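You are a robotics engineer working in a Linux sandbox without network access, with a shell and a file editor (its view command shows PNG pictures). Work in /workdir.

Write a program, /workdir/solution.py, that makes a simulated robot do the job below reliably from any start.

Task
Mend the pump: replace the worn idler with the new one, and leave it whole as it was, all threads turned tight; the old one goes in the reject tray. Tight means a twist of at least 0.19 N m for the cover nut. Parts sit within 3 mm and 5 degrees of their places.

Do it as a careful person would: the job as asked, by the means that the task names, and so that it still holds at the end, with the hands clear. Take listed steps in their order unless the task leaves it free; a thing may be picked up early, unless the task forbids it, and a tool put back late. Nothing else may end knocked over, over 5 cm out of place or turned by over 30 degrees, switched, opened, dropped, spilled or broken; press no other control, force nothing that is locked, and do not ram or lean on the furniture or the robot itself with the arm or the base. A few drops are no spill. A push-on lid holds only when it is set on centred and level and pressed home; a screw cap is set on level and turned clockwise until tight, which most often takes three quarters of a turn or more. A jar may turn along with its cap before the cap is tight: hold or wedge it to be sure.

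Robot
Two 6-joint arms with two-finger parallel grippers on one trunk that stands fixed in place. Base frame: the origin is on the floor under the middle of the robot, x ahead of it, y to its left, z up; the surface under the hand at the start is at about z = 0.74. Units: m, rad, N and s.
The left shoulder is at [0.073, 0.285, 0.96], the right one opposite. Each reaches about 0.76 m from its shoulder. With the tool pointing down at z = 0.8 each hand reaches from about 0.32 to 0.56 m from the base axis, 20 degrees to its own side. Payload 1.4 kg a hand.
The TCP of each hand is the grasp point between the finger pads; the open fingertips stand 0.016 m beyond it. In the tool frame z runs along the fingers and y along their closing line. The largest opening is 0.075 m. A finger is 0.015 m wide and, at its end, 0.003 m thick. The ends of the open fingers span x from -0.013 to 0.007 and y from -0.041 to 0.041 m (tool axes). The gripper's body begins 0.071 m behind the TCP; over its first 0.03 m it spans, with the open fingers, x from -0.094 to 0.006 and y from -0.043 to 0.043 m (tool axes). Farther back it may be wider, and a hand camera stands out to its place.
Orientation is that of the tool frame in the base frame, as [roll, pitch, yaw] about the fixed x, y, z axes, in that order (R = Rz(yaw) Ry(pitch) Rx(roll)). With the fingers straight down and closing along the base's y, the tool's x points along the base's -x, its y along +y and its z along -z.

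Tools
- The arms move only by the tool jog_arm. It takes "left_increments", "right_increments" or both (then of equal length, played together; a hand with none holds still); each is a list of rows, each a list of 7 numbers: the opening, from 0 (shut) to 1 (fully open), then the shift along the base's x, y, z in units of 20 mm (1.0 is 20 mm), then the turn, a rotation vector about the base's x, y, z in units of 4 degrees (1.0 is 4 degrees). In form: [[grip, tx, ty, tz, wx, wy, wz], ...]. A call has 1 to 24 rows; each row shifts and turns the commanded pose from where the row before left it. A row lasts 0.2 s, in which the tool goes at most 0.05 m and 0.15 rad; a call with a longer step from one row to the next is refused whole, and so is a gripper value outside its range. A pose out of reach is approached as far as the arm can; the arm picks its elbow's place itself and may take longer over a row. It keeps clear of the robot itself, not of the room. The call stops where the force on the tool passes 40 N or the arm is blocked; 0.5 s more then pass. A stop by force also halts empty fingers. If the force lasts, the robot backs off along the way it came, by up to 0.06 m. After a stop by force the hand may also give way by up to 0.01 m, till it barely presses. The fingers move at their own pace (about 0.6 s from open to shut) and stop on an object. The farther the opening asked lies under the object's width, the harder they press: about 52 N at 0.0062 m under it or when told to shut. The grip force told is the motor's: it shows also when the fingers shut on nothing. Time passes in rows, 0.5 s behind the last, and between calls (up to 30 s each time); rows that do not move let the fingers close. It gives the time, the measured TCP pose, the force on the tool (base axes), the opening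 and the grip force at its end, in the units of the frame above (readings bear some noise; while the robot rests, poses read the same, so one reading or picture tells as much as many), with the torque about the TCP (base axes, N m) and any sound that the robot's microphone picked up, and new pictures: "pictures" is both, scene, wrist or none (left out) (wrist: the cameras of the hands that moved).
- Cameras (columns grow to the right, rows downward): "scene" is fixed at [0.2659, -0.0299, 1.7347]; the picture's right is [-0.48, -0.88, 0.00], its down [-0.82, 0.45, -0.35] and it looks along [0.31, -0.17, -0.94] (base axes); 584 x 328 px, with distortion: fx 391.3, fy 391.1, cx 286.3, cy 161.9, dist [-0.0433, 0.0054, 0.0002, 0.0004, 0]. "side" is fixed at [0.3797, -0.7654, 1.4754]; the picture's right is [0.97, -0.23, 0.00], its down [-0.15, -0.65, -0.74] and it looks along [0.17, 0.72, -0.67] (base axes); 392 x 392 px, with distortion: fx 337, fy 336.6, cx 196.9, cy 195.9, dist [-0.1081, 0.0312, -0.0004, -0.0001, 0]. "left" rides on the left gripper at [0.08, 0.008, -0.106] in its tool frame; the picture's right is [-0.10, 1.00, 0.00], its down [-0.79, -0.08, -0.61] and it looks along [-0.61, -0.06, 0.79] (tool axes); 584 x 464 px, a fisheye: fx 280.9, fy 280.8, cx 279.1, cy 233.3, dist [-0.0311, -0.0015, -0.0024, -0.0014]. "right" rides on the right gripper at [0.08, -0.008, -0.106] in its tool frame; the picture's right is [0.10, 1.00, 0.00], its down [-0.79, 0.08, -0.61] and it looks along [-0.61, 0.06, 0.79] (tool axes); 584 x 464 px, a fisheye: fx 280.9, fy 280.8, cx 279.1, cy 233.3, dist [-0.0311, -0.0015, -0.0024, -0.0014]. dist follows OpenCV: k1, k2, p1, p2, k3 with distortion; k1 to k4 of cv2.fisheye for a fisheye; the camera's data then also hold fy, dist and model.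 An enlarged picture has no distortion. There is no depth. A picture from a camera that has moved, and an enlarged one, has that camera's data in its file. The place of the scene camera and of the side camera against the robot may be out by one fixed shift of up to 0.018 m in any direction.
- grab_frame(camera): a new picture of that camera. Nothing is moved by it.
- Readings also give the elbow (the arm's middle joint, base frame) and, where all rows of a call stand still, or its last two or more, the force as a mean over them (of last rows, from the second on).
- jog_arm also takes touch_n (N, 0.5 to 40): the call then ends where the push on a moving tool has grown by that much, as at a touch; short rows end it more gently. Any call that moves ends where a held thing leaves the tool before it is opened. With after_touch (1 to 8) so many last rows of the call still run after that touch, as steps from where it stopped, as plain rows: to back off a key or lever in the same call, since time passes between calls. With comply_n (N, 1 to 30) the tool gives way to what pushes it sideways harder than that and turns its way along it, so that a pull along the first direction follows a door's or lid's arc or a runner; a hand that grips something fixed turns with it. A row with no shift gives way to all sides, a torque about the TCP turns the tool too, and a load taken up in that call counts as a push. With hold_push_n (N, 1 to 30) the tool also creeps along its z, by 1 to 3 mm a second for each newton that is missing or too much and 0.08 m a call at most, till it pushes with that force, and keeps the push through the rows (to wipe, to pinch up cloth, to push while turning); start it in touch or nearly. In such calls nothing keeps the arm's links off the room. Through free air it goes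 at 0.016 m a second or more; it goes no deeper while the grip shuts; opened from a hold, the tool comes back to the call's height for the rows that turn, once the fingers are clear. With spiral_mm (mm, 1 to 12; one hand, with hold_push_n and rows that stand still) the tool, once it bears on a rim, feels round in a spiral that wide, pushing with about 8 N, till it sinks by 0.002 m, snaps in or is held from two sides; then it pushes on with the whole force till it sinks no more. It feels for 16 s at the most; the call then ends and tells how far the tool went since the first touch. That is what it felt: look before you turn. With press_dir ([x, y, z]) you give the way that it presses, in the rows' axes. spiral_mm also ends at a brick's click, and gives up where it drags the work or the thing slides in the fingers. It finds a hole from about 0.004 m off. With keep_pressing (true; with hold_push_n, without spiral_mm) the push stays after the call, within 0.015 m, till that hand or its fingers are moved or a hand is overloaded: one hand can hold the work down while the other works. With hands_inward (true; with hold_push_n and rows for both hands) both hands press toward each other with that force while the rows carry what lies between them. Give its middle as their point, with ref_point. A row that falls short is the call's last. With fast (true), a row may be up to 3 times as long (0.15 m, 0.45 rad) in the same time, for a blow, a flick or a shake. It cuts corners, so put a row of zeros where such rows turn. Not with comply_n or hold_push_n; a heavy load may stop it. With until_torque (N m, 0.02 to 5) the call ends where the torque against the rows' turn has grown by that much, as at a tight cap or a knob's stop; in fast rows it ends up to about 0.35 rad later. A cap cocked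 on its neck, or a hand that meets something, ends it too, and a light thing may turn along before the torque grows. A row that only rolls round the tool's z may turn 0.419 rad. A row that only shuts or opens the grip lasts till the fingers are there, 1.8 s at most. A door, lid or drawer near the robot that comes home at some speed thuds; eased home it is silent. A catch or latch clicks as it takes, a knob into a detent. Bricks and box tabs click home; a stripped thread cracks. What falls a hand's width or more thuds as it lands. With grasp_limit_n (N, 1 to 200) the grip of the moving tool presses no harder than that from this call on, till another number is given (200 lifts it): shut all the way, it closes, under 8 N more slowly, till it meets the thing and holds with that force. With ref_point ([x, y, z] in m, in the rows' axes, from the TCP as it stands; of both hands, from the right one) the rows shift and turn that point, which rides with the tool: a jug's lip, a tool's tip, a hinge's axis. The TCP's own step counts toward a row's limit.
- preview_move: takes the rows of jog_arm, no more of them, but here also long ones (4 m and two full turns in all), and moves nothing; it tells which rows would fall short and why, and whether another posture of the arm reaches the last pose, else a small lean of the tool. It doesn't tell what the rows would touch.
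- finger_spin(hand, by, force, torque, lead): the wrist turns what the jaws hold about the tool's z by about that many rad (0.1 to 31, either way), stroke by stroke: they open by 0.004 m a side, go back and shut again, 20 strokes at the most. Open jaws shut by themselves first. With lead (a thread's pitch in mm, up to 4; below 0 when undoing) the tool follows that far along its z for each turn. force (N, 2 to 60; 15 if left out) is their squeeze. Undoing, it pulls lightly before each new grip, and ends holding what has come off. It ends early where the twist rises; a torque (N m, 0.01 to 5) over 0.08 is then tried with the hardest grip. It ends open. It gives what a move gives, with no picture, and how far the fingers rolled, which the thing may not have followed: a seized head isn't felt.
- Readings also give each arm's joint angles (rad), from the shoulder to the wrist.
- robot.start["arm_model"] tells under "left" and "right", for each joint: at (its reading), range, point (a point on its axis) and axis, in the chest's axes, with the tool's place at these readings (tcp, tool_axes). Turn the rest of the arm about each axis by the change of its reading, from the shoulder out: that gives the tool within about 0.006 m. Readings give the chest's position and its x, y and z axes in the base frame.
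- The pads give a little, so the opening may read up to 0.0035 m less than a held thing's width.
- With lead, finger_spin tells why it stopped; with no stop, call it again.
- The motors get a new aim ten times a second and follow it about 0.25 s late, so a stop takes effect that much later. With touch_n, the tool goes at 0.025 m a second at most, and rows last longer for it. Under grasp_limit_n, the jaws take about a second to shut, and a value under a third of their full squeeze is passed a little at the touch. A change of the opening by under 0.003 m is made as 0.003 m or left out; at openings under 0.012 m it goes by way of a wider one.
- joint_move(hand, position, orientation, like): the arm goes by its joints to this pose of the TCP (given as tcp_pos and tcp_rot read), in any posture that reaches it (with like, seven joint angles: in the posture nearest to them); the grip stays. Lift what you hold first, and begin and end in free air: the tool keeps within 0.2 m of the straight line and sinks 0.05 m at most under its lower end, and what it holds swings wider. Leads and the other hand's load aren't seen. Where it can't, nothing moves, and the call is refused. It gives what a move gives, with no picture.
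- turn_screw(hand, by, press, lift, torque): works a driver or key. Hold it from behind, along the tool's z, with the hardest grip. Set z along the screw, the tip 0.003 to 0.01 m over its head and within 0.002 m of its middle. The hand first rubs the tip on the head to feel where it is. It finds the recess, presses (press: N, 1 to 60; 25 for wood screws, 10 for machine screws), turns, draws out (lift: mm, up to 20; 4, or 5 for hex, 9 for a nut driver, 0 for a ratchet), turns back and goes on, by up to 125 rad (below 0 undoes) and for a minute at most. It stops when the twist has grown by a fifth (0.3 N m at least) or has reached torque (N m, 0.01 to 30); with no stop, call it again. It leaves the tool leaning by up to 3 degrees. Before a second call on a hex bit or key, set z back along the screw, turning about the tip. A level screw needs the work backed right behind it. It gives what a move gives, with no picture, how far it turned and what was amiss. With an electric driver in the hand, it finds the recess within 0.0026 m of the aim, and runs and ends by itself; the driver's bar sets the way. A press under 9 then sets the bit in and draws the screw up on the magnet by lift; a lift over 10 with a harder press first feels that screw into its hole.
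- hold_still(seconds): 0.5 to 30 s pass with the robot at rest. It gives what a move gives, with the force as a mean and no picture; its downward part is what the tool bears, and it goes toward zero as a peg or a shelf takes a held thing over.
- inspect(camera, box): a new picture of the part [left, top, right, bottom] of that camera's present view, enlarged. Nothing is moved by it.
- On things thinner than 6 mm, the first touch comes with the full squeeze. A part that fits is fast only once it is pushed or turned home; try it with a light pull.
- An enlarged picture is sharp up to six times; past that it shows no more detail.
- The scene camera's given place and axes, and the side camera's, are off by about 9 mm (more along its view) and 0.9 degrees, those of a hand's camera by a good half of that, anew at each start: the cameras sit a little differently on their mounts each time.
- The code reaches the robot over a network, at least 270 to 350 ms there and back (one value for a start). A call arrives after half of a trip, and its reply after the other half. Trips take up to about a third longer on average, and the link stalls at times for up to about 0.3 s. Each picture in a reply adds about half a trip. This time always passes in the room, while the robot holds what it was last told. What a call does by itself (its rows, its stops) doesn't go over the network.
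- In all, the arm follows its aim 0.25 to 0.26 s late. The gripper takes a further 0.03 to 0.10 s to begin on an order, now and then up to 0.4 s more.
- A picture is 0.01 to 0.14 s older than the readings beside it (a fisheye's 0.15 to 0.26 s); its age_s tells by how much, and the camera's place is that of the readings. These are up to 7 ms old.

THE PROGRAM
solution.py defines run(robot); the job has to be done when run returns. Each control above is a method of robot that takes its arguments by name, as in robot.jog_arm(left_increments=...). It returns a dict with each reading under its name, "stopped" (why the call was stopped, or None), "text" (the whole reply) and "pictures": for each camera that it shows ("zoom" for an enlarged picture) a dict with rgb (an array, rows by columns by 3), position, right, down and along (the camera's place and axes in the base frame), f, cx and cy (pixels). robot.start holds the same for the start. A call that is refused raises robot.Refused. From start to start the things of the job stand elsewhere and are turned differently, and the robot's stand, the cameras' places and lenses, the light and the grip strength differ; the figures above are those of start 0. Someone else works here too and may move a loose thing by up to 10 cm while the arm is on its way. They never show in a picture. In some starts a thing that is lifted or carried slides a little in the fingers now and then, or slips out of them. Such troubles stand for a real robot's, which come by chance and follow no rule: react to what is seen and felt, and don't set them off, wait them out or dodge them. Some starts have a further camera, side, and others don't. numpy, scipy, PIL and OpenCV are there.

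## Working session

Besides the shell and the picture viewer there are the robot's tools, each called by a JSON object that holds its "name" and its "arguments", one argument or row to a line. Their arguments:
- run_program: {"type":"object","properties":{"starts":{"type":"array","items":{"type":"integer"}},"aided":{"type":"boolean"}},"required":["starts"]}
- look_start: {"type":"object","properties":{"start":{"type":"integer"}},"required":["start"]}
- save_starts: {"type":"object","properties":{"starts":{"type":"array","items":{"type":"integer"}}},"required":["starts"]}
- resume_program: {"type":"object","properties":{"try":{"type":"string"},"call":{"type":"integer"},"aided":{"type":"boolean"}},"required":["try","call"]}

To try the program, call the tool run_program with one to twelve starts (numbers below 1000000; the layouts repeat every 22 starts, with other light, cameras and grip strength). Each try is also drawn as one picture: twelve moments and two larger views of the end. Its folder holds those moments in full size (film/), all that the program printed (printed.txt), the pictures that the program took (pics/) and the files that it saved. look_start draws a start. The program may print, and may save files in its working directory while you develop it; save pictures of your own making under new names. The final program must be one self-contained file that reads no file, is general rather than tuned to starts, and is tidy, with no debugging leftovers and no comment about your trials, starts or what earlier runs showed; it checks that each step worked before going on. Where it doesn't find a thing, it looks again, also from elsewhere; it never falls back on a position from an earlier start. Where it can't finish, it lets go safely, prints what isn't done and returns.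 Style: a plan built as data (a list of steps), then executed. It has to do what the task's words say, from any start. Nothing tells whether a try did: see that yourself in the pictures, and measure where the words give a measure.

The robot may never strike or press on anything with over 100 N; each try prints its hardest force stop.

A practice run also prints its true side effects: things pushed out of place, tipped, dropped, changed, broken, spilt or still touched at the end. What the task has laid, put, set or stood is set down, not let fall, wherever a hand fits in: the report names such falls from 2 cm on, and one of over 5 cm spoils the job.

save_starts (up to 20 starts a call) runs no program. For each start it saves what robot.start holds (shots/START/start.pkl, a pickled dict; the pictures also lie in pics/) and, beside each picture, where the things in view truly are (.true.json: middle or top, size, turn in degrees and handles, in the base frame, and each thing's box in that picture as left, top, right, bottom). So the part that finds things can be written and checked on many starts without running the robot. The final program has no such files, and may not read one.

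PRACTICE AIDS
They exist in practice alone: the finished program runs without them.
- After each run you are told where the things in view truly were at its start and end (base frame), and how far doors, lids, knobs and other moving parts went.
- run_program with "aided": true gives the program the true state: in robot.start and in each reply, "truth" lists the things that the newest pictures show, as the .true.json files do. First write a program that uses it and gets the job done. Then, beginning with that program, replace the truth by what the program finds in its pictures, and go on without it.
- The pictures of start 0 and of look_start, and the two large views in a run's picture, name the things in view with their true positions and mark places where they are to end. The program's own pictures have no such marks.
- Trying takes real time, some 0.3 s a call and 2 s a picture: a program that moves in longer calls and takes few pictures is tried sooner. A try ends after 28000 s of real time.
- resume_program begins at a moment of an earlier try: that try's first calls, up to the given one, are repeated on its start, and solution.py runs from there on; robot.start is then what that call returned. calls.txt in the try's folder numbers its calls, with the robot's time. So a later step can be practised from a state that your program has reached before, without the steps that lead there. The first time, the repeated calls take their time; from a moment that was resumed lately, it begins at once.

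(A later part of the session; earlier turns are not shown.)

```bash
cd /workdir && wc -l src/*.py && cat src/a_geometry.py src/b_shapes.py
```

```text
   91 src/a_geometry.py
  178 src/b_shapes.py
  309 src/c_vision.py
  243 src/d_arm.py
  908 src/e_job.py
 1729 total
"""Mends the pump: takes it apart, swaps the worn idler for the new one and builds it up again.

The right arm does the work. All poses are kept in the pump's frame: its origin lies on the bench under the pump's
middle, x runs from the driving gear to the idler and z up. The hand's camera finds each thing by its edges.
"""
from contextlib import suppress
from itertools import product

import cv2
import numpy as np
from scipy.spatial.transform import Rotation

MM = 1e-3
DEG = np.pi / 180
TURN = 2 * np.pi
HERE = np.eye(4)
inv = np.linalg.inv
norm = np.linalg.norm


class Trouble(Exception):
    """A step did not work out, and may be tried again."""


class Hopeless(Exception):
    """The job cannot be finished."""


# ---------------------------------------------------------------- geometry

def rot(vector):
    return cv2.Rodrigues(np.array(vector, float))[0]


def rvec(matrix):
    return Rotation.from_matrix(matrix[:3, :3]).as_rotvec()


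def pose(rotation=np.eye(3), place=(0, 0, 0)):
    out = np.eye(4)
    out[:3, :3], out[:3, 3] = rotation, place
    return out


def at(x=0.0, y=0.0, z=0.0, yaw=0.0):
    """An upright pose, given in millimetres and radians."""
    return pose(rot([0, 0, yaw]), np.array([x, y, z]) * MM)


def apply(frame, points):
    return points @ frame[:3, :3].T + frame[:3, 3]


def gap(here, there):
    """The shift and the turn that lead from one pose to another, in their common axes."""
    return np.concatenate([there[:3, 3] - here[:3, 3], rvec(there[:3, :3] @ here[:3, :3].T)])


def moved(frame, step):
    return pose(rot(step[3:]) @ frame[:3, :3], frame[:3, 3] + step[:3])


def raised(frame, height):
    return pose(frame[:3, :3], frame[:3, 3] + [0, 0, height])


def withdrawn(tool, distance):
    """The tool's pose after it has gone up between the planes of its pads."""
    up = np.array([0, 0, 1]) - tool[:3, 1] * tool[2, 1]
    return pose(tool[:3, :3], tool[:3, 3] + up / up[2] * distance)


def swing(start, end):
    """The least turn that takes one direction to another."""
    axis = np.cross(start, end)
    return rot(axis * np.arctan2(norm(axis), np.dot(start, end)) / max(norm(axis), 1e-12))


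def yaw_of(frame):
    return np.arctan2(frame[1, 0] - frame[0, 1] * np.sign(frame[2, 2]),
                      frame[0, 0] + frame[1, 1] * np.sign(frame[2, 2]))


def tilt_of(frame):
    return np.arccos(np.clip(frame[2, 2], -1, 1))


def wrap(angle, period=TURN):
    return (angle + period / 2) % period - period / 2


# ---------------------------------------------------------------- shapes (millimetres)

def line(corners, z=None, step=2.0, closed=False):
    """Points and directions along a polyline, at the height z if its corners are plane."""
    corners = np.array(corners, float)
    if z is not None:
        corners = np.c_[corners, np.full(len(corners), z)]
    out = []
    for a, b in zip(corners if closed else corners[:-1], np.roll(corners, -1, 0)):
        n = max(1, round(norm(b - a) / step))
        share = (np.arange(n)[:, None] + 1) / (n + 1)
        out.append(np.c_[a + share * (b - a), np.tile((b - a) / norm(b - a), (n, 1))])
    return np.vstack(out)


def ring(x, radius, z, step=1.5):
    n = round(TURN * radius / step)
    c, s = np.cos(np.arange(n) * TURN / n), np.sin(np.arange(n) * TURN / n)
    return np.c_[x + radius * c, radius * s, np.full(n, z), -s, c, np.zeros(n)]


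def oval(half_x, half_y, radius, z, step=2.5):
    """The outline of a rectangle with round corners."""
    a, b = half_x - radius, half_y - radius
    arcs = ring(0, radius, z, step)
    arcs[:, :2] += np.where(arcs[:, :2] < 0, -1, 1) * [a, b]
    sides = [line([(-a, s * half_y), (a, s * half_y)], z, step) for s in (1, -1) if a > 1]
    sides += [line([(s * half_x, -b), (s * half_x, b)], z, step) for s in (1, -1) if b > 1]
    return np.vstack([arcs] + sides)


def hexagon(x, y, radius, z):
    angles = (30 + 60 * np.arange(6)) * DEG
    return line(np.c_[x + radius * np.cos(angles), y + radius * np.sin(angles)], z, closed=True)


def teeth(z):
    flank = np.array([(13.9, 1.72), (15.5, 2.04), (17.3, 2.05), (19.2, 1.15), (20.8, 0.2)])
    tooth = np.vstack([flank * [1, -1], flank[::-1]])
    return line(np.vstack([tooth @ rot([0, 0, k * TOOTH])[:2, :2].T for k in range(12)]), z, closed=True)


def between(edges, low, high):
    """The part of some edges that lies between two values of x."""
    return edges[(edges[:, 0] > low) & (edges[:, 0] < high)]


def post(x, radius, low, high):
    return x, 0, radius, radius, radius, low, high


class Shape:
    """A rigid thing as its visible edges, the blocks that it fills, and the round posts that show an outline.

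    A block is (x, y, half length, half width, corner radius, bottom, top). The shape looks the same after a turn
    by `period`, which is zero for a round one."""

    def __init__(self, edges, blocks, posts=(), period=TURN):
        edges = np.vstack(edges)
        self.points, self.directions = edges[:, :3] * MM, edges[:, 3:]
        self.blocks = np.array([*blocks, *posts], float) * MM
        self.posts = np.array(posts, float).reshape(-1, 7) * MM
        self.period = period
        b = self.blocks
        self.low = np.r_[(b[:, :2] - b[:, 2:4]).min(0), b[:, 5].min()]
        self.high = np.r_[(b[:, :2] + b[:, 2:4]).max(0), b[:, 6].max()]
        self.middle = (self.low + self.high) / 2

    def outline(self, eye):
        """Edge points and their directions as seen from a point in the shape's frame."""
        points, directions = [self.points], [self.directions]
        for x, y, radius, _, _, low, high in self.posts:
            heights = np.arange(low + MM, high - 0.5 * MM, 1.5 * MM)
            away = eye[:2] - [x, y]
            if norm(away) > max(2 * radius, 0.25 * abs(eye[2] - high)):
                for side in (1, -1):
                    a = np.arctan2(away[1], away[0]) + side * np.arccos(radius / norm(away))
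                    points.append(np.c_[np.tile([x + radius * np.cos(a), y + radius * np.sin(a)],
                                                (len(heights), 1)), heights])
                    directions.append(np.tile([0.0, 0.0, 1.0], (len(heights), 1)))
        return np.vstack(points), np.vstack(directions)

    def holds(self, points, margin):
        """Which points lie inside the shape, widened by a margin."""
        inside = np.zeros(len(points), bool)
        near = np.flatnonzero(((points > self.low - margin) & (points < self.high + margin)).all(1))
        p = points[near]
        for x, y, half_x, half_y, radius, low, high in self.blocks if len(near) else ():
            dx = np.maximum(abs(p[:, 0] - x) - half_x + radius, 0)
            dy = np.maximum(abs(p[:, 1] - y) - half_y + radius, 0)
            inside[near] |= (np.hypot(dx, dy) < radius + margin) & (p[:, 2] > low) & (p[:, 2] < high)
        return inside

    def hull(self):
        """Points round the shape's bottom and top."""
        rims = [oval(*block[2:5] / MM, z / MM, 6)[:, :3] * MM + [*block[:2], 0]
                for block in self.blocks for z in block[5:]]
        return np.vstack(rims)

    def heights(self, place):
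        """How high the lowest and the highest point lie at a pose."""
        heights = apply(place, self.hull())[:, 2]
        return heights.min(), heights.max()


class Hand(Shape):
    """The gripper at a given opening, in the tool frame."""

    OUTLINE = np.array([(5, 17.5, -35), (4.85, 7.63, -10.9), (5, 2.8, 16), (5, 0.07, 16), (-7.44, 0, 16),
                        (-33.6, 0.82, -15)])

    def __init__(self, opening):
        self.half = opening / 2 / MM
        edges = [line((self.OUTLINE + [0, self.half, 0]) * [1, side, 1], step=1.2) for side in (1, -1)]
        super().__init__(edges, [(-44, 0, 50, 90, 1, -100, 16)])

    @staticmethod
    def finger(z):
        """A finger's back edge and its thickness at a height."""
        return -7.5 + 0.85 * (z - 16), np.interp(z, [-71, -35, -10.9, 16], [34, 17.5, 7.6, 2.8])

    def holds(self, points, margin):
        """Which points the hand hides."""
        x, y, z = points.T / MM
        y, (back, thickness), blur = abs(y) - self.half, self.finger(z), 0.8
        finger = ((z < 16 + blur) & (z > -71) & (x < 5 + blur) & (x > back - blur)
                  & (y > -blur) & (y < thickness + blur))
        return finger | ((z < -60) & (z > -100) & (x < 8) & (x > -95) & (y < 50))

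    def hull(self):
        """Points on the fingers, under the gripper's body and round the camera."""
        points = []
        for z in np.arange(16, -71, -4.5):
            back, thickness = self.finger(z)
            points += [(x, side * (self.half + y), z) for x in np.linspace(back, 5, int(2.5 - back / 6))
                       for y in (0, thickness) for side in (1, -1)]
        points += [(x, y, -67) for x in range(-96, 10, 7) for y in range(-45, 46, 9)]
        points += [(80 + x, y - 8, z) for x in range(-24, 25, 8) for y in range(-24, 25, 8) for z in (-90, -130)]
        return np.array(points, float) * MM


TOOTH = TURN / 12
STUD_X, AXLE_X = 58, 18
FLOOR_Z, DECK_Z, COVER_TOP_Z, STUD_TOP_Z, PULLEY_Z, SHAFT_TOP_Z = 24, 42, 56, 63, 82, 99.4

BASE = Shape(
    [oval(85.1, 50.1, 10.5, 9.7), oval(83.1, 48.1, 8.5, 12), oval(71.5, 28.6, 28.6, 42.1),
     line([(-62.1, -46.65), (-15.9, -46.65), (-15.9, -35.35), (-62.1, -35.35)], 12, closed=True),
     between(ring(AXLE_X, 21.76, 42.1), 1, 50), between(ring(-AXLE_X, 21.76, 42.1), -50, -1),
     ring(STUD_X, 3, STUD_TOP_Z, 1), ring(-STUD_X, 3, STUD_TOP_Z, 1),
     ring(-AXLE_X, 7, 81.1), ring(-AXLE_X, 3.8, SHAFT_TOP_Z, 1)]
    + [hexagon(a * 72, b * 38, 5.55, 16.6) for a in (1, -1) for b in (1, -1)],
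    [(0, 0, 85, 50, 10, 0, 9.7), (0, 0, 83, 48, 8, 0, 11.8), (0, 0, 72, 29, 29, 0, 41.8),
     (0, 0, 6.5, 51, 1, 20, 35), (0, 0, 10, 37, 1, 16, 38)]
    + [(a * 72, b * 38, 4.8, 4.8, 4.8, 0, 16.4) for a in (1, -1) for b in (1, -1)],
    [post(-AXLE_X, 7, DECK_Z, 81), post(-AXLE_X, 5, 81, 98.5), post(STUD_X, 3.85, 50, 62), post(-STUD_X, 3.85, 50, 62)])
DRIVE = Shape([teeth(17.9)], [post(0, 14, 0, 17.5)])
PORTS = np.array([(0, side * y, 27) for side in (1, -1) for y in (34, 46)]) * MM
KEY = np.array([(x, y, z) for x in (5.2, 5.8, 6.4) for y in np.linspace(-1.6, 1.6, 9) for z in range(61, 70)]) * MM
COVER = Shape(
    [oval(72.1, 29.1, 29.1, 13)] + [ring(x, 5.27, 14.1) for x in (STUD_X, -STUD_X)]
    + [ring(x, radius, 21.1) for x in (AXLE_X, -AXLE_X) for radius in (11.39, 7.8)],
    [(0, 0, 72, 29, 29, 0, 12.8)], [post(x, 12, 14, 20.5) for x in (AXLE_X, -AXLE_X)], period=TURN / 2)
BUSHES = np.array([(x, 0, 18) for x in (AXLE_X, -AXLE_X)]) * MM
NUT = Shape([ring(0, 12.3, 21, 1), ring(0, 5, 21, 0.8), ring(0, 12.45, 11, 1), ring(0, 7.75, 0, 1), ring(0, 5, 0, 0.8)],
            [post(0, 12.2, 11.1, 20.95)], [post(0, 12.8, 11.4, 20.3), post(0, 8.05, 0.05, 11.2)], period=0)
PULLEY = Shape(
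    [ring(0, 25.6, 15.1), ring(0, 26, 13.7), ring(0, 26, 3.1), ring(0, 10.87, 16),
     between(ring(0, 5.64, 16, 1), -6, 4.6)],
    [post(0, 25.5, 13.5, 15), post(0, 25.5, 0, 3), post(0, 18, 0, 15.5)], period=0)
KEYWAY = Shape([between(ring(0, 5, 16, 0.5), -6, 4.3), line([(4.6, -2.1), (7, -2.1), (7, 2.1), (4.6, 2.1)], 16, 0.25)],
               [post(0, 18, 0, 15.5)])
IDLER = Shape([teeth(17.9), ring(0, 6, 40.2, 1)], [post(0, 20.5, 0, 17.5)], [post(0, 6.95, 18, 39)], period=TOOTH)
TRAY = Shape([oval(65, 50, 12, 28), oval(62, 47, 9, 28)],
             [(0, 0, 65, 50, 12, 0, 4)] + [(s * 63.5, 0, 2, 48, 1, 0, 27) for s in (1, -1)]
             + [(0, s * 48.5, 63, 2, 1, 0, 27) for s in (1, -1)], period=TURN / 2)
```

```bash
cd /workdir && cat src/c_vision.py
```

```text
# ---------------------------------------------------------------- seeing

RAY_STEPS = np.r_[0.7, 1.3, 2, 3, np.arange(4.5, 100, 2), np.arange(100, 330, 4)] * MM


def grid(span, cell, height=0.0):
    """A square of points round the origin: rows run along y, columns along x."""
    x, y = np.meshgrid(*[np.arange(-span, span + 1) * cell] * 2)
    return np.stack([x, y, np.full_like(x, height)], -1)


class View:
    """A picture with its lens. `camera` is the camera's pose as the robot gives it."""

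    def __init__(self, picture):
        self.rgb = np.asarray(picture["rgb"])
        self.focal = np.array([picture["f"], picture.get("fy", picture["f"])])
        self.centre = np.array([picture["cx"], picture["cy"]])
        self.fisheye = picture["dist"] if picture.get("model") == "fisheye" else None
        axes = np.c_[picture["right"], picture["down"], picture["along"]]
        self.camera = pose(Rotation.from_matrix(axes).as_matrix(), picture["position"])
        self.size = np.array(self.rgb.shape[1::-1])
        self.blurred = {}

    def pixels(self, points):
        """Where points, given in the camera's frame, show."""
        if self.fisheye is None:
            return points[..., :2] / np.maximum(points[..., 2:], 1e-3) * self.focal + self.centre
        r = np.maximum(norm(points[..., :2], axis=-1, keepdims=True), 1e-9)
        t = np.minimum(np.arctan2(r, points[..., 2:]), 1.5)
        bent = t * (1 + sum(k * t ** (2 * i + 2) for i, k in enumerate(self.fisheye)))
        return points[..., :2] / r * bent * self.focal + self.centre

    def smooth(self, sigma):
        if sigma not in self.blurred:
            self.blurred[sigma] = cv2.GaussianBlur(16 * np.sqrt(self.rgb.astype(np.float32) + 10), (0, 0), sigma)
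        return self.blurred[sigma]

    def sample(self, pixels, sigma):
        pixels = pixels.astype(np.float32)
        return cv2.remap(self.smooth(sigma), pixels[..., 0], pixels[..., 1], cv2.INTER_CUBIC,
                         borderMode=cv2.BORDER_REPLICATE)

    def colour(self, points):
        """The mean colour at some points."""
        columns, rows = np.clip(self.pixels(points), 0, self.size - 1).astype(int).T
        return self.rgb[rows, columns].mean(0)

    def from_above(self, frame, span, cell, height=0.0):
        """The picture of a level grid over the origin of `frame`."""
        pixels = self.pixels(apply(frame, grid(span, cell, height)))
        return self.sample(pixels, max(0.5, round(0.4 * cell * self.focal[0] / norm(frame[:3, 3]), 1)))

    def project(self, frame, points, directions):
        """Pixels and unit normals of edge points."""
        pixels = self.pixels(apply(frame, points))
        along = self.pixels(apply(frame, points + 0.1 * MM * directions)) - pixels
        along /= np.maximum(norm(along, axis=1, keepdims=True), 1e-9)
        return pixels, np.c_[along[:, 1], -along[:, 0]]

    def nearest_edges(self, pixels, normals, reach, sigma):
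        """For each pixel, the distance along its normal to the likeliest edge, and that edge's contrast."""
        steps = np.arange(-2.5 * reach - 2, 2.5 * reach + 2.01, 0.5)
        profile = self.sample(pixels[:, None] + normals[:, None] * steps[:, None], sigma)
        slope, steps = norm(profile[:, 2:] - profile[:, :-2], axis=2), steps[2:-2]
        before, here, after = slope[:, :-2], slope[:, 1:-1], slope[:, 2:]
        merit = ((here > before) & (here >= after)) * np.sqrt(here) * np.exp(-0.5 * (steps / reach) ** 2)
        best = np.arange(len(pixels)), merit.argmax(1)
        bend = np.minimum(before[best] - 2 * here[best] + after[best], -1e-6)
        offsets = steps[best[1]] + np.clip(0.25 * (before[best] - after[best]) / bend, -0.5, 0.5)
        return offsets, np.where(merit[best] > 0, here[best], 0)


class Match:
    """The pose of a thing in the camera's frame, with the share and the number of its edge points that were seen."""

    def __init__(self, frame, support=0.0, count=0):
        self.frame, self.support, self.count = frame, support, count


def placed(bodies, frame):
    """Bodies are pairs of a shape and its pose; this gives them in another frame."""
    return [(shape, frame @ place) for shape, place in bodies]


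def edges_of(bodies, eye):
    """The edge points of bodies and their directions."""
    outlines = [(shape.outline(apply(inv(place), eye)), place) for shape, place in bodies]
    return (np.vstack([apply(place, points) for (points, _), place in outlines]),
            np.vstack([directions @ place[:3, :3].T for (_, directions), place in outlines]))


def unhidden(points, eye, bodies):
    """Which points can be seen from `eye` past some bodies."""
    distance = norm(eye - points, axis=1)[:, None]
    share = np.minimum(RAY_STEPS, distance - 50 * MM) / distance
    rays = (points[:, None] + share[..., None] * (eye - points)[:, None]).reshape(-1, 3)
    hidden = np.zeros(len(rays), bool)
    for shape, place in bodies:
        hidden |= shape.holds(apply(inv(place), rays), -0.25 * MM)
    return ~hidden.reshape(len(points), len(RAY_STEPS)).any(1)


def in_sight(view, bodies, others, spare=0):
    """The edges of `bodies` that neither they nor `others` hide. All are in the camera's frame."""
    eye = np.zeros(3)
    points, directions = edges_of(bodies, eye)
    pixels = view.pixels(points)
    shown = ((pixels > 3 - spare) & (pixels < view.size - 4 + spare)).all(1)
    shown[shown] = unhidden(points[shown], eye, [body for body in bodies if type(body[0]) is Shape] + others)
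    return points[shown], directions[shown]


def edge_field(image):
    """Per pixel, the direction of the edge there as a doubled angle, with a length that nears one on clear edges."""
    gx, gy = (cv2.Sobel(image, -1, *order) / 8 for order in ((1, 0), (0, 1)))
    xx, yy, xy = (gx * gx).sum(2), (gy * gy).sum(2), (gx * gy).sum(2)
    return np.stack([xx - yy, 2 * xy], -1) / (np.sqrt(xx + yy)[..., None] + 2.5) ** 2


def stencil(cells, normals, size):
    """The edge field that points with these normals would leave in a picture of that size."""
    out, (x, y) = np.zeros((size[1], size[0], 2), np.float32), normals.T[:2]
    np.add.at(out, (cells[:, 1], cells[:, 0]), np.c_[x * x - y * y, 2 * x * y])
    return out


def search(view, bodies, frame, reach, cell, yaws, keep=1, allowed=None):
    """The likeliest poses of a group of bodies that stands level within `reach` of the origin of `frame`.

    `frame` is in the camera's frame. The poses are given in `frame`, at places that `allowed` does not rule out."""
    zenith = np.array([0, 0, 2.0])
    points, directions = edges_of(bodies, zenith)
    shown = unhidden(points, zenith, bodies)
    points, normals = points[shown], np.cross(directions[shown], [0, 0, 1])
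    size, span = int(norm(points[:, :2], axis=1).max() / cell) + 2, int(reach / cell)
    levels = np.round(points[:, 2] / (3 * cell))
    fields = {level: edge_field(view.from_above(frame, size + span, cell, points[levels == level, 2].mean()))
              for level in set(levels)}
    scores = []
    for yaw in yaws:
        turn = rot([0, 0, yaw]).T
        cells, turned = np.round((points @ turn)[:, :2] / cell).astype(int) + size, normals @ turn
        scores.append(sum(cv2.matchTemplate(field, stencil(cells[levels == level], turned[levels == level],
                                                           [2 * size + 1] * 2), cv2.TM_CCORR)
                          for level, field in fields.items()) / len(points))
    best, which, found = np.max(scores, 0), np.argmax(scores, 0), []
    if allowed:
        best[~allowed(grid(span, cell))] = -1
    while len(found) < keep and best.max() > -1:
        row, column = np.unravel_index(best.argmax(), best.shape)
        found.append(at((column - span) * cell / MM, (row - span) * cell / MM, 0, yaws[which[row, column]]))
        cv2.circle(best, (int(column), int(row)), size, -1, -1)
    return found


def sweep(view, bodies, others, frames, reach, cell=2, places=1, each=1):
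    """Slides each of the poses `frames` over the picture by up to `reach` pixels.

    Returns those that fit best: `each` of them for each of so many `places`."""
    span = int(reach / cell) + 1
    field = cv2.resize(edge_field(view.smooth(max(2, cell / 2.5))), None, fx=1 / cell, fy=1 / cell,
                       interpolation=cv2.INTER_AREA)
    field = np.pad(cv2.GaussianBlur(field, (0, 0), 0.6), [(2 * span + 2,) * 2] * 2 + [(0, 0)])
    scores, middles, size = np.zeros((len(frames), 2 * span + 1, 2 * span + 1), np.float32), {}, 1
    for index, frame in enumerate(frames):
        points, directions = in_sight(view, placed(bodies, frame), others, reach)
        if len(points) >= 20:
            pixels, normals = view.project(HERE, points, directions)
            cells = np.floor((pixels + 0.5) / cell).astype(int) + span + 2
            low, high = cells.min(0), cells.max(0) + 1
            scores[index] = cv2.matchTemplate(field[low[1]:high[1] + 2 * span, low[0]:high[0] + 2 * span],
                                              stencil(cells - low, normals, high - low), cv2.TM_CCORR)
            scores[index] /= len(points) ** 0.7
            middles[index], size = points.mean(0), (high - low).min() // 4
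    found = []
    for _ in range(places):
        row, column = np.unravel_index(scores.max(0).argmax(), scores.shape[1:])
        top, left = max(row - size, 0), max(column - size, 0)
        near = scores[:, top:row + size + 1, left:column + size + 1]
        for index in np.argsort(-near.max((1, 2)))[:each]:
            if index in middles and near[index].max() > 0:
                down, right = np.unravel_index(near[index].argmax(), near.shape[1:])
                shift = (np.array([left + right, top + down]) - span) * cell / view.focal
                found.append(slid(frames[index], middles[index], shift))
        near[:] = 0
    return found or frames[:1]


def slid(frame, middle, shift):
    """The pose in which a body round `middle` looks as in `frame`, but shifted in the picture's plane."""
    aim = middle + np.r_[shift, 0] * middle[2]
    aim *= (norm(aim) / norm(middle)) ** 0.5
    turn = swing(middle, aim)
    return pose(turn, aim - turn @ middle) @ frame


def refine(view, bodies, others, frame, slack, prior=None, reaches=(5, 3, 2, 1.5, 1.2)):
    """Pulls a group of bodies onto the edges of the picture.

    `frame` is the group's pose in the camera's frame, and `slack` tells how far it may lie from `prior`: three
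    shifts and three turns, in the group's own axes."""
    prior = frame if prior is None else prior
    stiffness = np.diag(0.5 / np.asarray(slack, float) ** 2)
    for stage, reach in enumerate(reaches):
        if stage % 2 == 0:
            points, directions = in_sight(view, placed(bodies, frame), others)
            points, directions = apply(inv(frame), points), directions @ frame[:3, :3]
        if len(points) < 20:
            return Match(frame)
        for _ in range(2):
            pixels, normals = view.project(frame, points, directions)
            offsets, contrast = view.nearest_edges(pixels, normals, reach, 1.6 if reach > 2 else 1.0)
            jacobian = np.stack([((view.pixels(apply(frame @ moved(HERE, 1e-5 * e), points)) - pixels)
                                  * normals).sum(1) / 1e-5 for e in np.eye(6)], 1)
            drift, step = gap(inv(frame) @ prior, HERE), np.zeros(6)
            for _ in range(4):
                weight = contrast / (contrast + 8) / (1 + ((offsets - jacobian @ step) / (0.4 * reach)) ** 2)
                step = np.linalg.solve(jacobian.T @ (jacobian * weight[:, None]) + stiffness,
                                       jacobian.T @ (weight * offsets) - stiffness @ drift)
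            frame = frame @ moved(HERE, step)
    found = (abs(offsets - jacobian @ step) < 1) & (contrast > 3)
    return Match(frame, found.mean(), found.sum())


def follow(view, bodies, others, guess, slack, reach):
    """Finds a group of bodies near a guessed pose, or up to `reach` pixels from it."""
    starts = guess, *sweep(view, bodies, others, [guess], reach)
    return best_of(refine(view, bodies, others, start, slack, guess) for start in starts)


def rummage(view, shape, others, frames, reach, slack):
    """The ways in which a shape fits a picture, of many possible poses and up to `reach` pixels from them."""
    cell = max(2, round(view.focal[0] * shape.high[0] / norm(frames[0][:3, 3]) / 13))
    body, reaches = [(shape, HERE)], (2.5 * cell, 1.7 * cell, cell, max(3, cell / 2), 2, 1.5, 1.2)
    return [refine(view, body, others, start, slack, reaches=reaches)
            for start in sweep(view, body, [], frames, reach, cell, 4, 6)]


def likeness(view, shape, others, frame):
    """The share of a shape's edges that show where they should and run as they should.

    Edges of each direction have about the same say, and hidden ones count as missing."""
    points, directions = in_sight(view, [(shape, frame)], [], np.inf)
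    pixels, normals = view.project(HERE, points, directions)
    offsets, across = view.nearest_edges(pixels, normals, 1.2, 1.0)
    ends = view.sample(pixels + normals * offsets[:, None] + [[[1, -1]], [[-1, 1]]] * normals[:, ::-1] / 2, 1.0)
    found = (abs(offsets) < min(1, 0.3 * MM * view.focal[0] / frame[2, 3])) & (across > 3)
    found &= (norm(ends[0] - ends[1], axis=1) < across / 2) & unhidden(points, np.zeros(3), others)
    ways = (np.arctan2(normals[:, 1], normals[:, 0]) % np.pi * 6 / np.pi).astype(int) % 6
    return np.average(found, weights=1 / (np.bincount(ways)[ways] + len(ways) / 40))


def glints(view, camera, height):
    """The places on a level where something brass shows that is no longer than two nuts."""
    span, cell = 200, 2 * MM
    red, green, blue = np.moveaxis(view.from_above(inv(camera), span, cell, height), 2, 0)
    yellow = green ** 2 / (red * blue)
    brass = ((yellow > 1.14 * np.median(yellow)) & (red > green)).astype(np.uint8)
    _, labels, boxes, _ = cv2.connectedComponentsWithStats(cv2.medianBlur(brass, 3))
    density = cv2.GaussianBlur(np.float32((labels > 0) & (boxes[labels, 2:4].max(-1) * cell < 85 * MM)), (0, 0), 3)
    return grid(span, cell, height)[(density > 0.15) & (density == cv2.dilate(density, np.ones((7, 7))))]


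def best_of(matches):
    return max(matches, key=lambda match: match.count * match.support, default=Match(HERE))


def grown(mask, cells):
    return cv2.dilate(mask.astype(np.uint8), cv2.getStructuringElement(cv2.MORPH_ELLIPSE, (2 * cells + 1,) * 2)) > 0


class Bench:
    """A map of where the bench was last seen bare, and where something unknown stood on it."""

    CELL, SPAN = 5 * MM, 80

    def __init__(self):
        self.cells = grid(self.SPAN, self.CELL)
        self.bare = np.zeros(self.cells.shape[:2], bool)
        self.strange = self.bare.copy()

    def update(self, view, camera, known):
        points = apply(inv(camera), self.cells.reshape(-1, 3))
        pixels = view.pixels(points)
        shown = ((pixels > 2) & (pixels < view.size - 3)).all(1) & (norm(pixels - view.centre, axis=1) < 270)
        shown &= norm(points, axis=1) < 2 * camera[2, 3]
        shown[shown] = unhidden(points[shown], np.zeros(3), known)
        shown = ~grown(~shown.reshape(self.bare.shape), 1)
        colour = view.from_above(inv(camera), self.SPAN, self.CELL)
        light = colour.sum(2)
        hue = colour / light[..., None]
        odd = ((norm(hue - np.median(hue[shown], 0), axis=2) > 0.022)
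               | (abs(np.log(light / np.median(light[shown]))) > 0.3))
        self.bare[shown], self.strange[shown] = ~odd[shown], odd[shown]

    def lookup(self, layer, points):
        index = np.clip(np.round(points[..., :2] / self.CELL).astype(int) + self.SPAN, 0, 2 * self.SPAN)
        return layer[index[..., 1], index[..., 0]]

    def clearance(self, bodies):
        """For each cell, the distance to the nearest one that is not bare or that one of these bodies stands on."""
        free = self.bare.copy()
        for shape, place in bodies:
            free &= ~shape.holds(apply(inv(place), self.cells.reshape(-1, 3) + [0, 0, place[2, 3] + MM]),
                                 self.CELL).reshape(free.shape)
        return cv2.distanceTransform(free.astype(np.uint8), cv2.DIST_L2, 5) * self.CELL
```

```bash
cd /workdir && cat src/d_arm.py
```

```text
# ---------------------------------------------------------------- the working arm

BENCH_Z = 0.74
JOINTS = [0, 1, 3, 4, 5, 6]
FULL_OPENING = 0.075
WIND_UP = np.array([0.011, -0.022, -0.028, 0.05, 0.025, 0.025])
ROW_SHIFT, ROW_TURN = 0.02, 4 * DEG
STILL = np.zeros(6)
MOUNT = pose(Rotation.from_euler("xyz", [-37.77, 0, 84.45], degrees=True).as_matrix(), [0.0788, -0.0082, -0.1052])


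def read_pose(reply, side):
    return pose(Rotation.from_euler("xyz", reply[side + "_tcp_rot"]).as_matrix(), reply[side + "_tcp_pos"])


def pointing_down(lean):
    """The tool with its fingers down and its camera toward x, the wrist leaning toward the camera's side."""
    return pose(rot([np.pi, 0, 0]) @ rot([0, -lean, 0]))


def rows_for(step, opening, pace, turn=0.14):
    """Rows of jog_arm that make a step at up to `pace` metres and `turn` radians a row."""
    n = max(1, int(np.ceil(max(norm(step[:3]) / pace, norm(step[3:]) / turn))))
    grip = float(np.clip(opening / FULL_OPENING, 0, 1))
    return [[grip, *map(float, step[:3] / n / ROW_SHIFT), *map(float, step[3:] / n / ROW_TURN)]] * n


class Chain:
    """The right arm's kinematics in the base frame."""

    def __init__(self, start):
        model = start["arm_model"]["right"]
        chest = pose(np.array(start["chest axes"]).T, start["chest position"])
        self.zero, self.limits = np.array(model["at"])[JOINTS], np.array(model["range"])[JOINTS]
        self.points = apply(chest, np.array(model["point"])[JOINTS])
        axes = np.array(model["axis"])[JOINTS] @ chest[:3, :3].T
        self.axes = axes / norm(axes, axis=1, keepdims=True)
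        self.tool = chest @ pose(Rotation.from_matrix(np.array(model["tool_axes"]).T).as_matrix(), model["tcp"])

    def forward(self, angles):
        """The tool's pose and its Jacobian."""
        frame, points, axes = HERE, [], []
        for point, axis, angle in zip(self.points, self.axes, angles - self.zero):
            points.append(apply(frame, point))
            axes.append(frame[:3, :3] @ axis)
            turn = rot(axis * angle)
            frame = frame @ pose(turn, point - turn @ point)
        frame = frame @ self.tool
        return frame, np.vstack([np.cross(axes, frame[:3, 3] - np.array(points)).T, np.array(axes).T])

    def heading(self, point):
        """The direction from the shoulder to a point."""
        return np.arctan2(point[1] - self.points[0, 1], point[0] - self.points[0, 0])

    def roll(self, tool):
        """About how far the wrist is rolled at a pose."""
        return wrap(np.pi + self.heading(tool[:3, 3]) - yaw_of(tool))

    def inverse(self, target):
        """The joint angles that put the tool at a pose, or None."""
        angles = np.array([self.heading(target[:3, 3]), 0.7, 1.3, 1.1, 1.57, self.roll(target)])
        for _ in range(14):
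            frame, jacobian = self.forward(angles)
            error = gap(frame, target)
            if norm(error) < 2e-5:
                return angles
            step = np.linalg.solve(jacobian.T @ jacobian + 1e-6 * np.eye(6), jacobian.T @ error)
            angles = angles + step * min(1, 0.6 / norm(step))
        return None


class Arm:
    """The right arm, moved in the pump's frame.

    Its joints are not quite where they are read and its camera is not quite where it is said to be. Each sighting
    of the pump improves an estimate of these errors, and what is left over corrects the moves that follow."""

    SPREAD = np.r_[np.array([0.5, 0.7, 0.7, 3, 3, 3]) * DEG, 0.05, 0.05, 0.02, 0.3]

    def __init__(self, robot):
        self.robot, self.chain = robot, Chain(robot.start)
        self.lens = View(robot.start["pictures"]["right"])
        self.mount = MOUNT
        self.opening = FULL_OPENING
        self.errors, self.first_guess = np.zeros(10), raised(HERE, BENCH_Z)
        self.sightings, self.leftover = [], HERE
        self.note(robot.start)

    def note(self, reply):
        self.reply, self.read = reply, read_pose(reply, "right")
        self.angles = np.array(reply["right_joint angles"])[JOINTS]
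        self.width = reply["right_gripper_width"]

    def pump(self, errors=None):
        """The pump's pose in the base frame."""
        errors = self.errors if errors is None else errors
        return moved(self.first_guess, np.r_[errors[6:9], 0, 0, errors[9]])

    def model(self, read, angles, errors):
        bent = self.chain.forward(angles + errors[:6])[0] @ inv(self.chain.forward(angles)[0])
        return inv(self.pump(errors)) @ bent @ read

    @property
    def tool(self):
        """The tool's true pose in the pump's frame."""
        return self.leftover @ self.model(self.read, self.angles, self.errors)

    @property
    def camera(self):
        return self.tool @ self.mount

    def sighted(self, tool):
        """Takes in the tool's pose as a picture of the pump shows it."""
        self.sightings = [s for s in self.sightings if abs(s[1] - self.angles).max() > 0.15][-9:]
        self.sightings.append((self.read, self.angles, tool))
        noise = np.repeat([1 * MM, 0.25 * DEG], 3)

        def misfit(errors):
            return np.concatenate([gap(self.model(read, angles, errors), seen) / noise
                                   for read, angles, seen in self.sightings] + [errors / self.SPREAD])

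        now = misfit(self.errors)
        jacobian = np.stack([(misfit(self.errors + 1e-5 * e) - now) / 1e-5 for e in np.eye(10)], 1)
        self.errors = self.errors - np.linalg.lstsq(jacobian, now, rcond=None)[0]
        self.leftover = tool @ inv(self.model(self.read, self.angles, self.errors))

    def in_base(self, tool):
        return self.pump() @ inv(self.leftover) @ tool

    def room(self, tool):
        """How far, in radians, the joints stay from their ends at a pose, and the hand from the robot's trunk."""
        target = self.in_base(tool)
        angles = self.chain.inverse(target)
        if angles is None:
            return -1.0
        angles, (low, high) = angles - self.errors[:6], self.chain.limits.T
        trunk = min(target[0, 3] - 0.27, (target @ self.mount)[0, 3] - 0.185)
        return min((angles - low).min(), (high - angles).min(), angles[2] - 0.45, 3 * trunk)

    def within_reach(self, tool):
        """A pose, drawn toward the shoulder as far as the arm needs to take it."""
        inward = apply(inv(self.in_base(HERE)), self.chain.points[0]) - tool[:3, 3]
        step = np.r_[inward[:2] / norm(inward[:2]), 0, 0, 0, 0] * 5 * MM
        for _ in range(12 if norm(inward[:2]) > 0.4 else 0):
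            if self.room(tool) < 0.01:
                tool = moved(tool, step)
        return tool

    def joints_for(self, tool):
        """The joint readings at which the tool truly has a pose."""
        angles = self.chain.inverse(self.in_base(tool))
        if angles is None:
            raise Trouble("a pose is out of reach")
        return angles - self.errors[:6]

    def vantage(self, heading):
        """A pose from which the camera overlooks the bench in a direction from the shoulder."""
        place = np.r_[self.chain.points[0, :2] + 0.35 * np.array([np.cos(heading), np.sin(heading)]), BENCH_Z + 0.2]
        return inv(self.in_base(HERE)) @ pose(rot([0, 0, heading + np.pi]), place) @ pointing_down(-3 * DEG)

    def rows(self, path, pace, turn=0.14):
        """The rows that lead through a list of joint angles."""
        poses = [self.chain.forward(angles)[0] for angles in path]
        return [row for a, b in zip(poses, poses[1:]) for row in rows_for(gap(a, b), self.opening, pace, turn)]

    def play(self, rows, **options):
        """Runs rows; tells why they were stopped, if they were."""
        for first in range(0, len(rows), 24):
            self.note(self.robot.jog_arm(right_increments=rows[first:first + 24], **options))
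            if self.reply["stopped"]:
                break
        return self.reply["stopped"]

    def go(self, *tools, pace=0.025, **options):
        return self.play(self.rows([self.angles, *map(self.joints_for, tools)], pace), **options)

    def trace(self, tools, turn, **options):
        """Moves as from the first of these poses to the last, however far the tool stands off the first."""
        return self.play(self.rows([self.joints_for(tool) for tool in tools], 0.01, turn), **options)

    def arc(self, start, end):
        """Poses that lead from one to another by way of the joints, at an even change of height."""
        first, last = self.joints_for(start), self.joints_for(end)
        path, frame = [], inv(self.in_base(HERE))
        for share in np.linspace(0, 1, int(abs(last - first).max() / 0.2) + 2)[1:]:
            tool = frame @ self.chain.forward(first + share * (last - first) + self.errors[:6])[0]
            path.append(raised(tool, start[2, 3] + share * (end[2, 3] - start[2, 3]) - tool[2, 3]))
        return path

    def settle(self, tool):
        """Comes down on a pose, each joint from the same side, so that their lag and play are always the same."""
        goal, rest = self.joints_for(tool), rows_for(STILL, self.opening, 1)
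        wound, near = goal + WIND_UP, goal + WIND_UP / 4
        return self.play(self.rows([self.angles, wound], 0.015) + rest + self.rows([wound, near], 0.004)
                         + self.rows([near, goal], 0.001) + rest)

    def grip(self, opening, **options):
        self.opening = opening
        self.play(rows_for(STILL, opening, 1), **options)

    def can_see(self, point):
        """Whether a point is near the camera and well within its picture."""
        point = apply(inv(self.camera), point)
        pixel = self.lens.pixels(point)
        return norm(point) < 0.46 and point[2] > 0.62 * norm(point) and ((pixel > 0) & (pixel < self.lens.size)).all()

    def look(self, points, needed=None):
        """An enlarged picture of some points, given in the camera's frame; it leaves out none of those `needed`."""
        points = points if needed is None else np.vstack([points, needed])
        pixels = self.lens.pixels(points)
        low, high = pixels.min(0), pixels.max(0)
        least = 55 * MM * self.lens.focal[0] / norm(points.mean(0))
        half = min(max((high - low).max() / 2 + 8, least), 170)
        middle = (low + high) / 2
        if needed is not None:
            pixels = self.lens.pixels(needed)
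            middle = np.clip(middle, pixels.max(0) - half + 8, pixels.min(0) + half - 8)
        middle = np.clip(middle, half, self.lens.size - half)
        box = [int(v) for v in (*(middle - half), *(middle + half))]
        return self.taken(self.robot.inspect(camera="right", box=box)["pictures"]["zoom"])

    def look_round(self):
        return self.taken(self.robot.grab_frame(camera="right")["pictures"]["right"])

    def taken(self, picture):
        view = View(picture)
        self.read = view.camera @ inv(MOUNT)
        return view

    def calibrate(self):
        """Finds the camera's place on the hand from the outline of the open fingers; tells whether it did."""
        hand = Hand(self.width)
        body, frame = [(hand, HERE)], inv(MOUNT)
        view = self.look(apply(frame, hand.points))
        sight = frame[:3, 3] / norm(frame[:3, 3])
        frames = [pose(frame[:3, :3], frame[:3, 3] + sight * d * MM) for d in range(-18, 19, 3)]
        start = pose(frame[:3, :3], sweep(view, body, [], frames, 50)[0][:3, 3])
        match = refine(view, body, [], start, [0.01] * 3 + [0.1 * DEG] * 3, reaches=(6, 4, 3, 2, 1.5, 1.2))
        if match.support > 0.75:
            self.mount = inv(match.frame)
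        return match.support > 0.75
```

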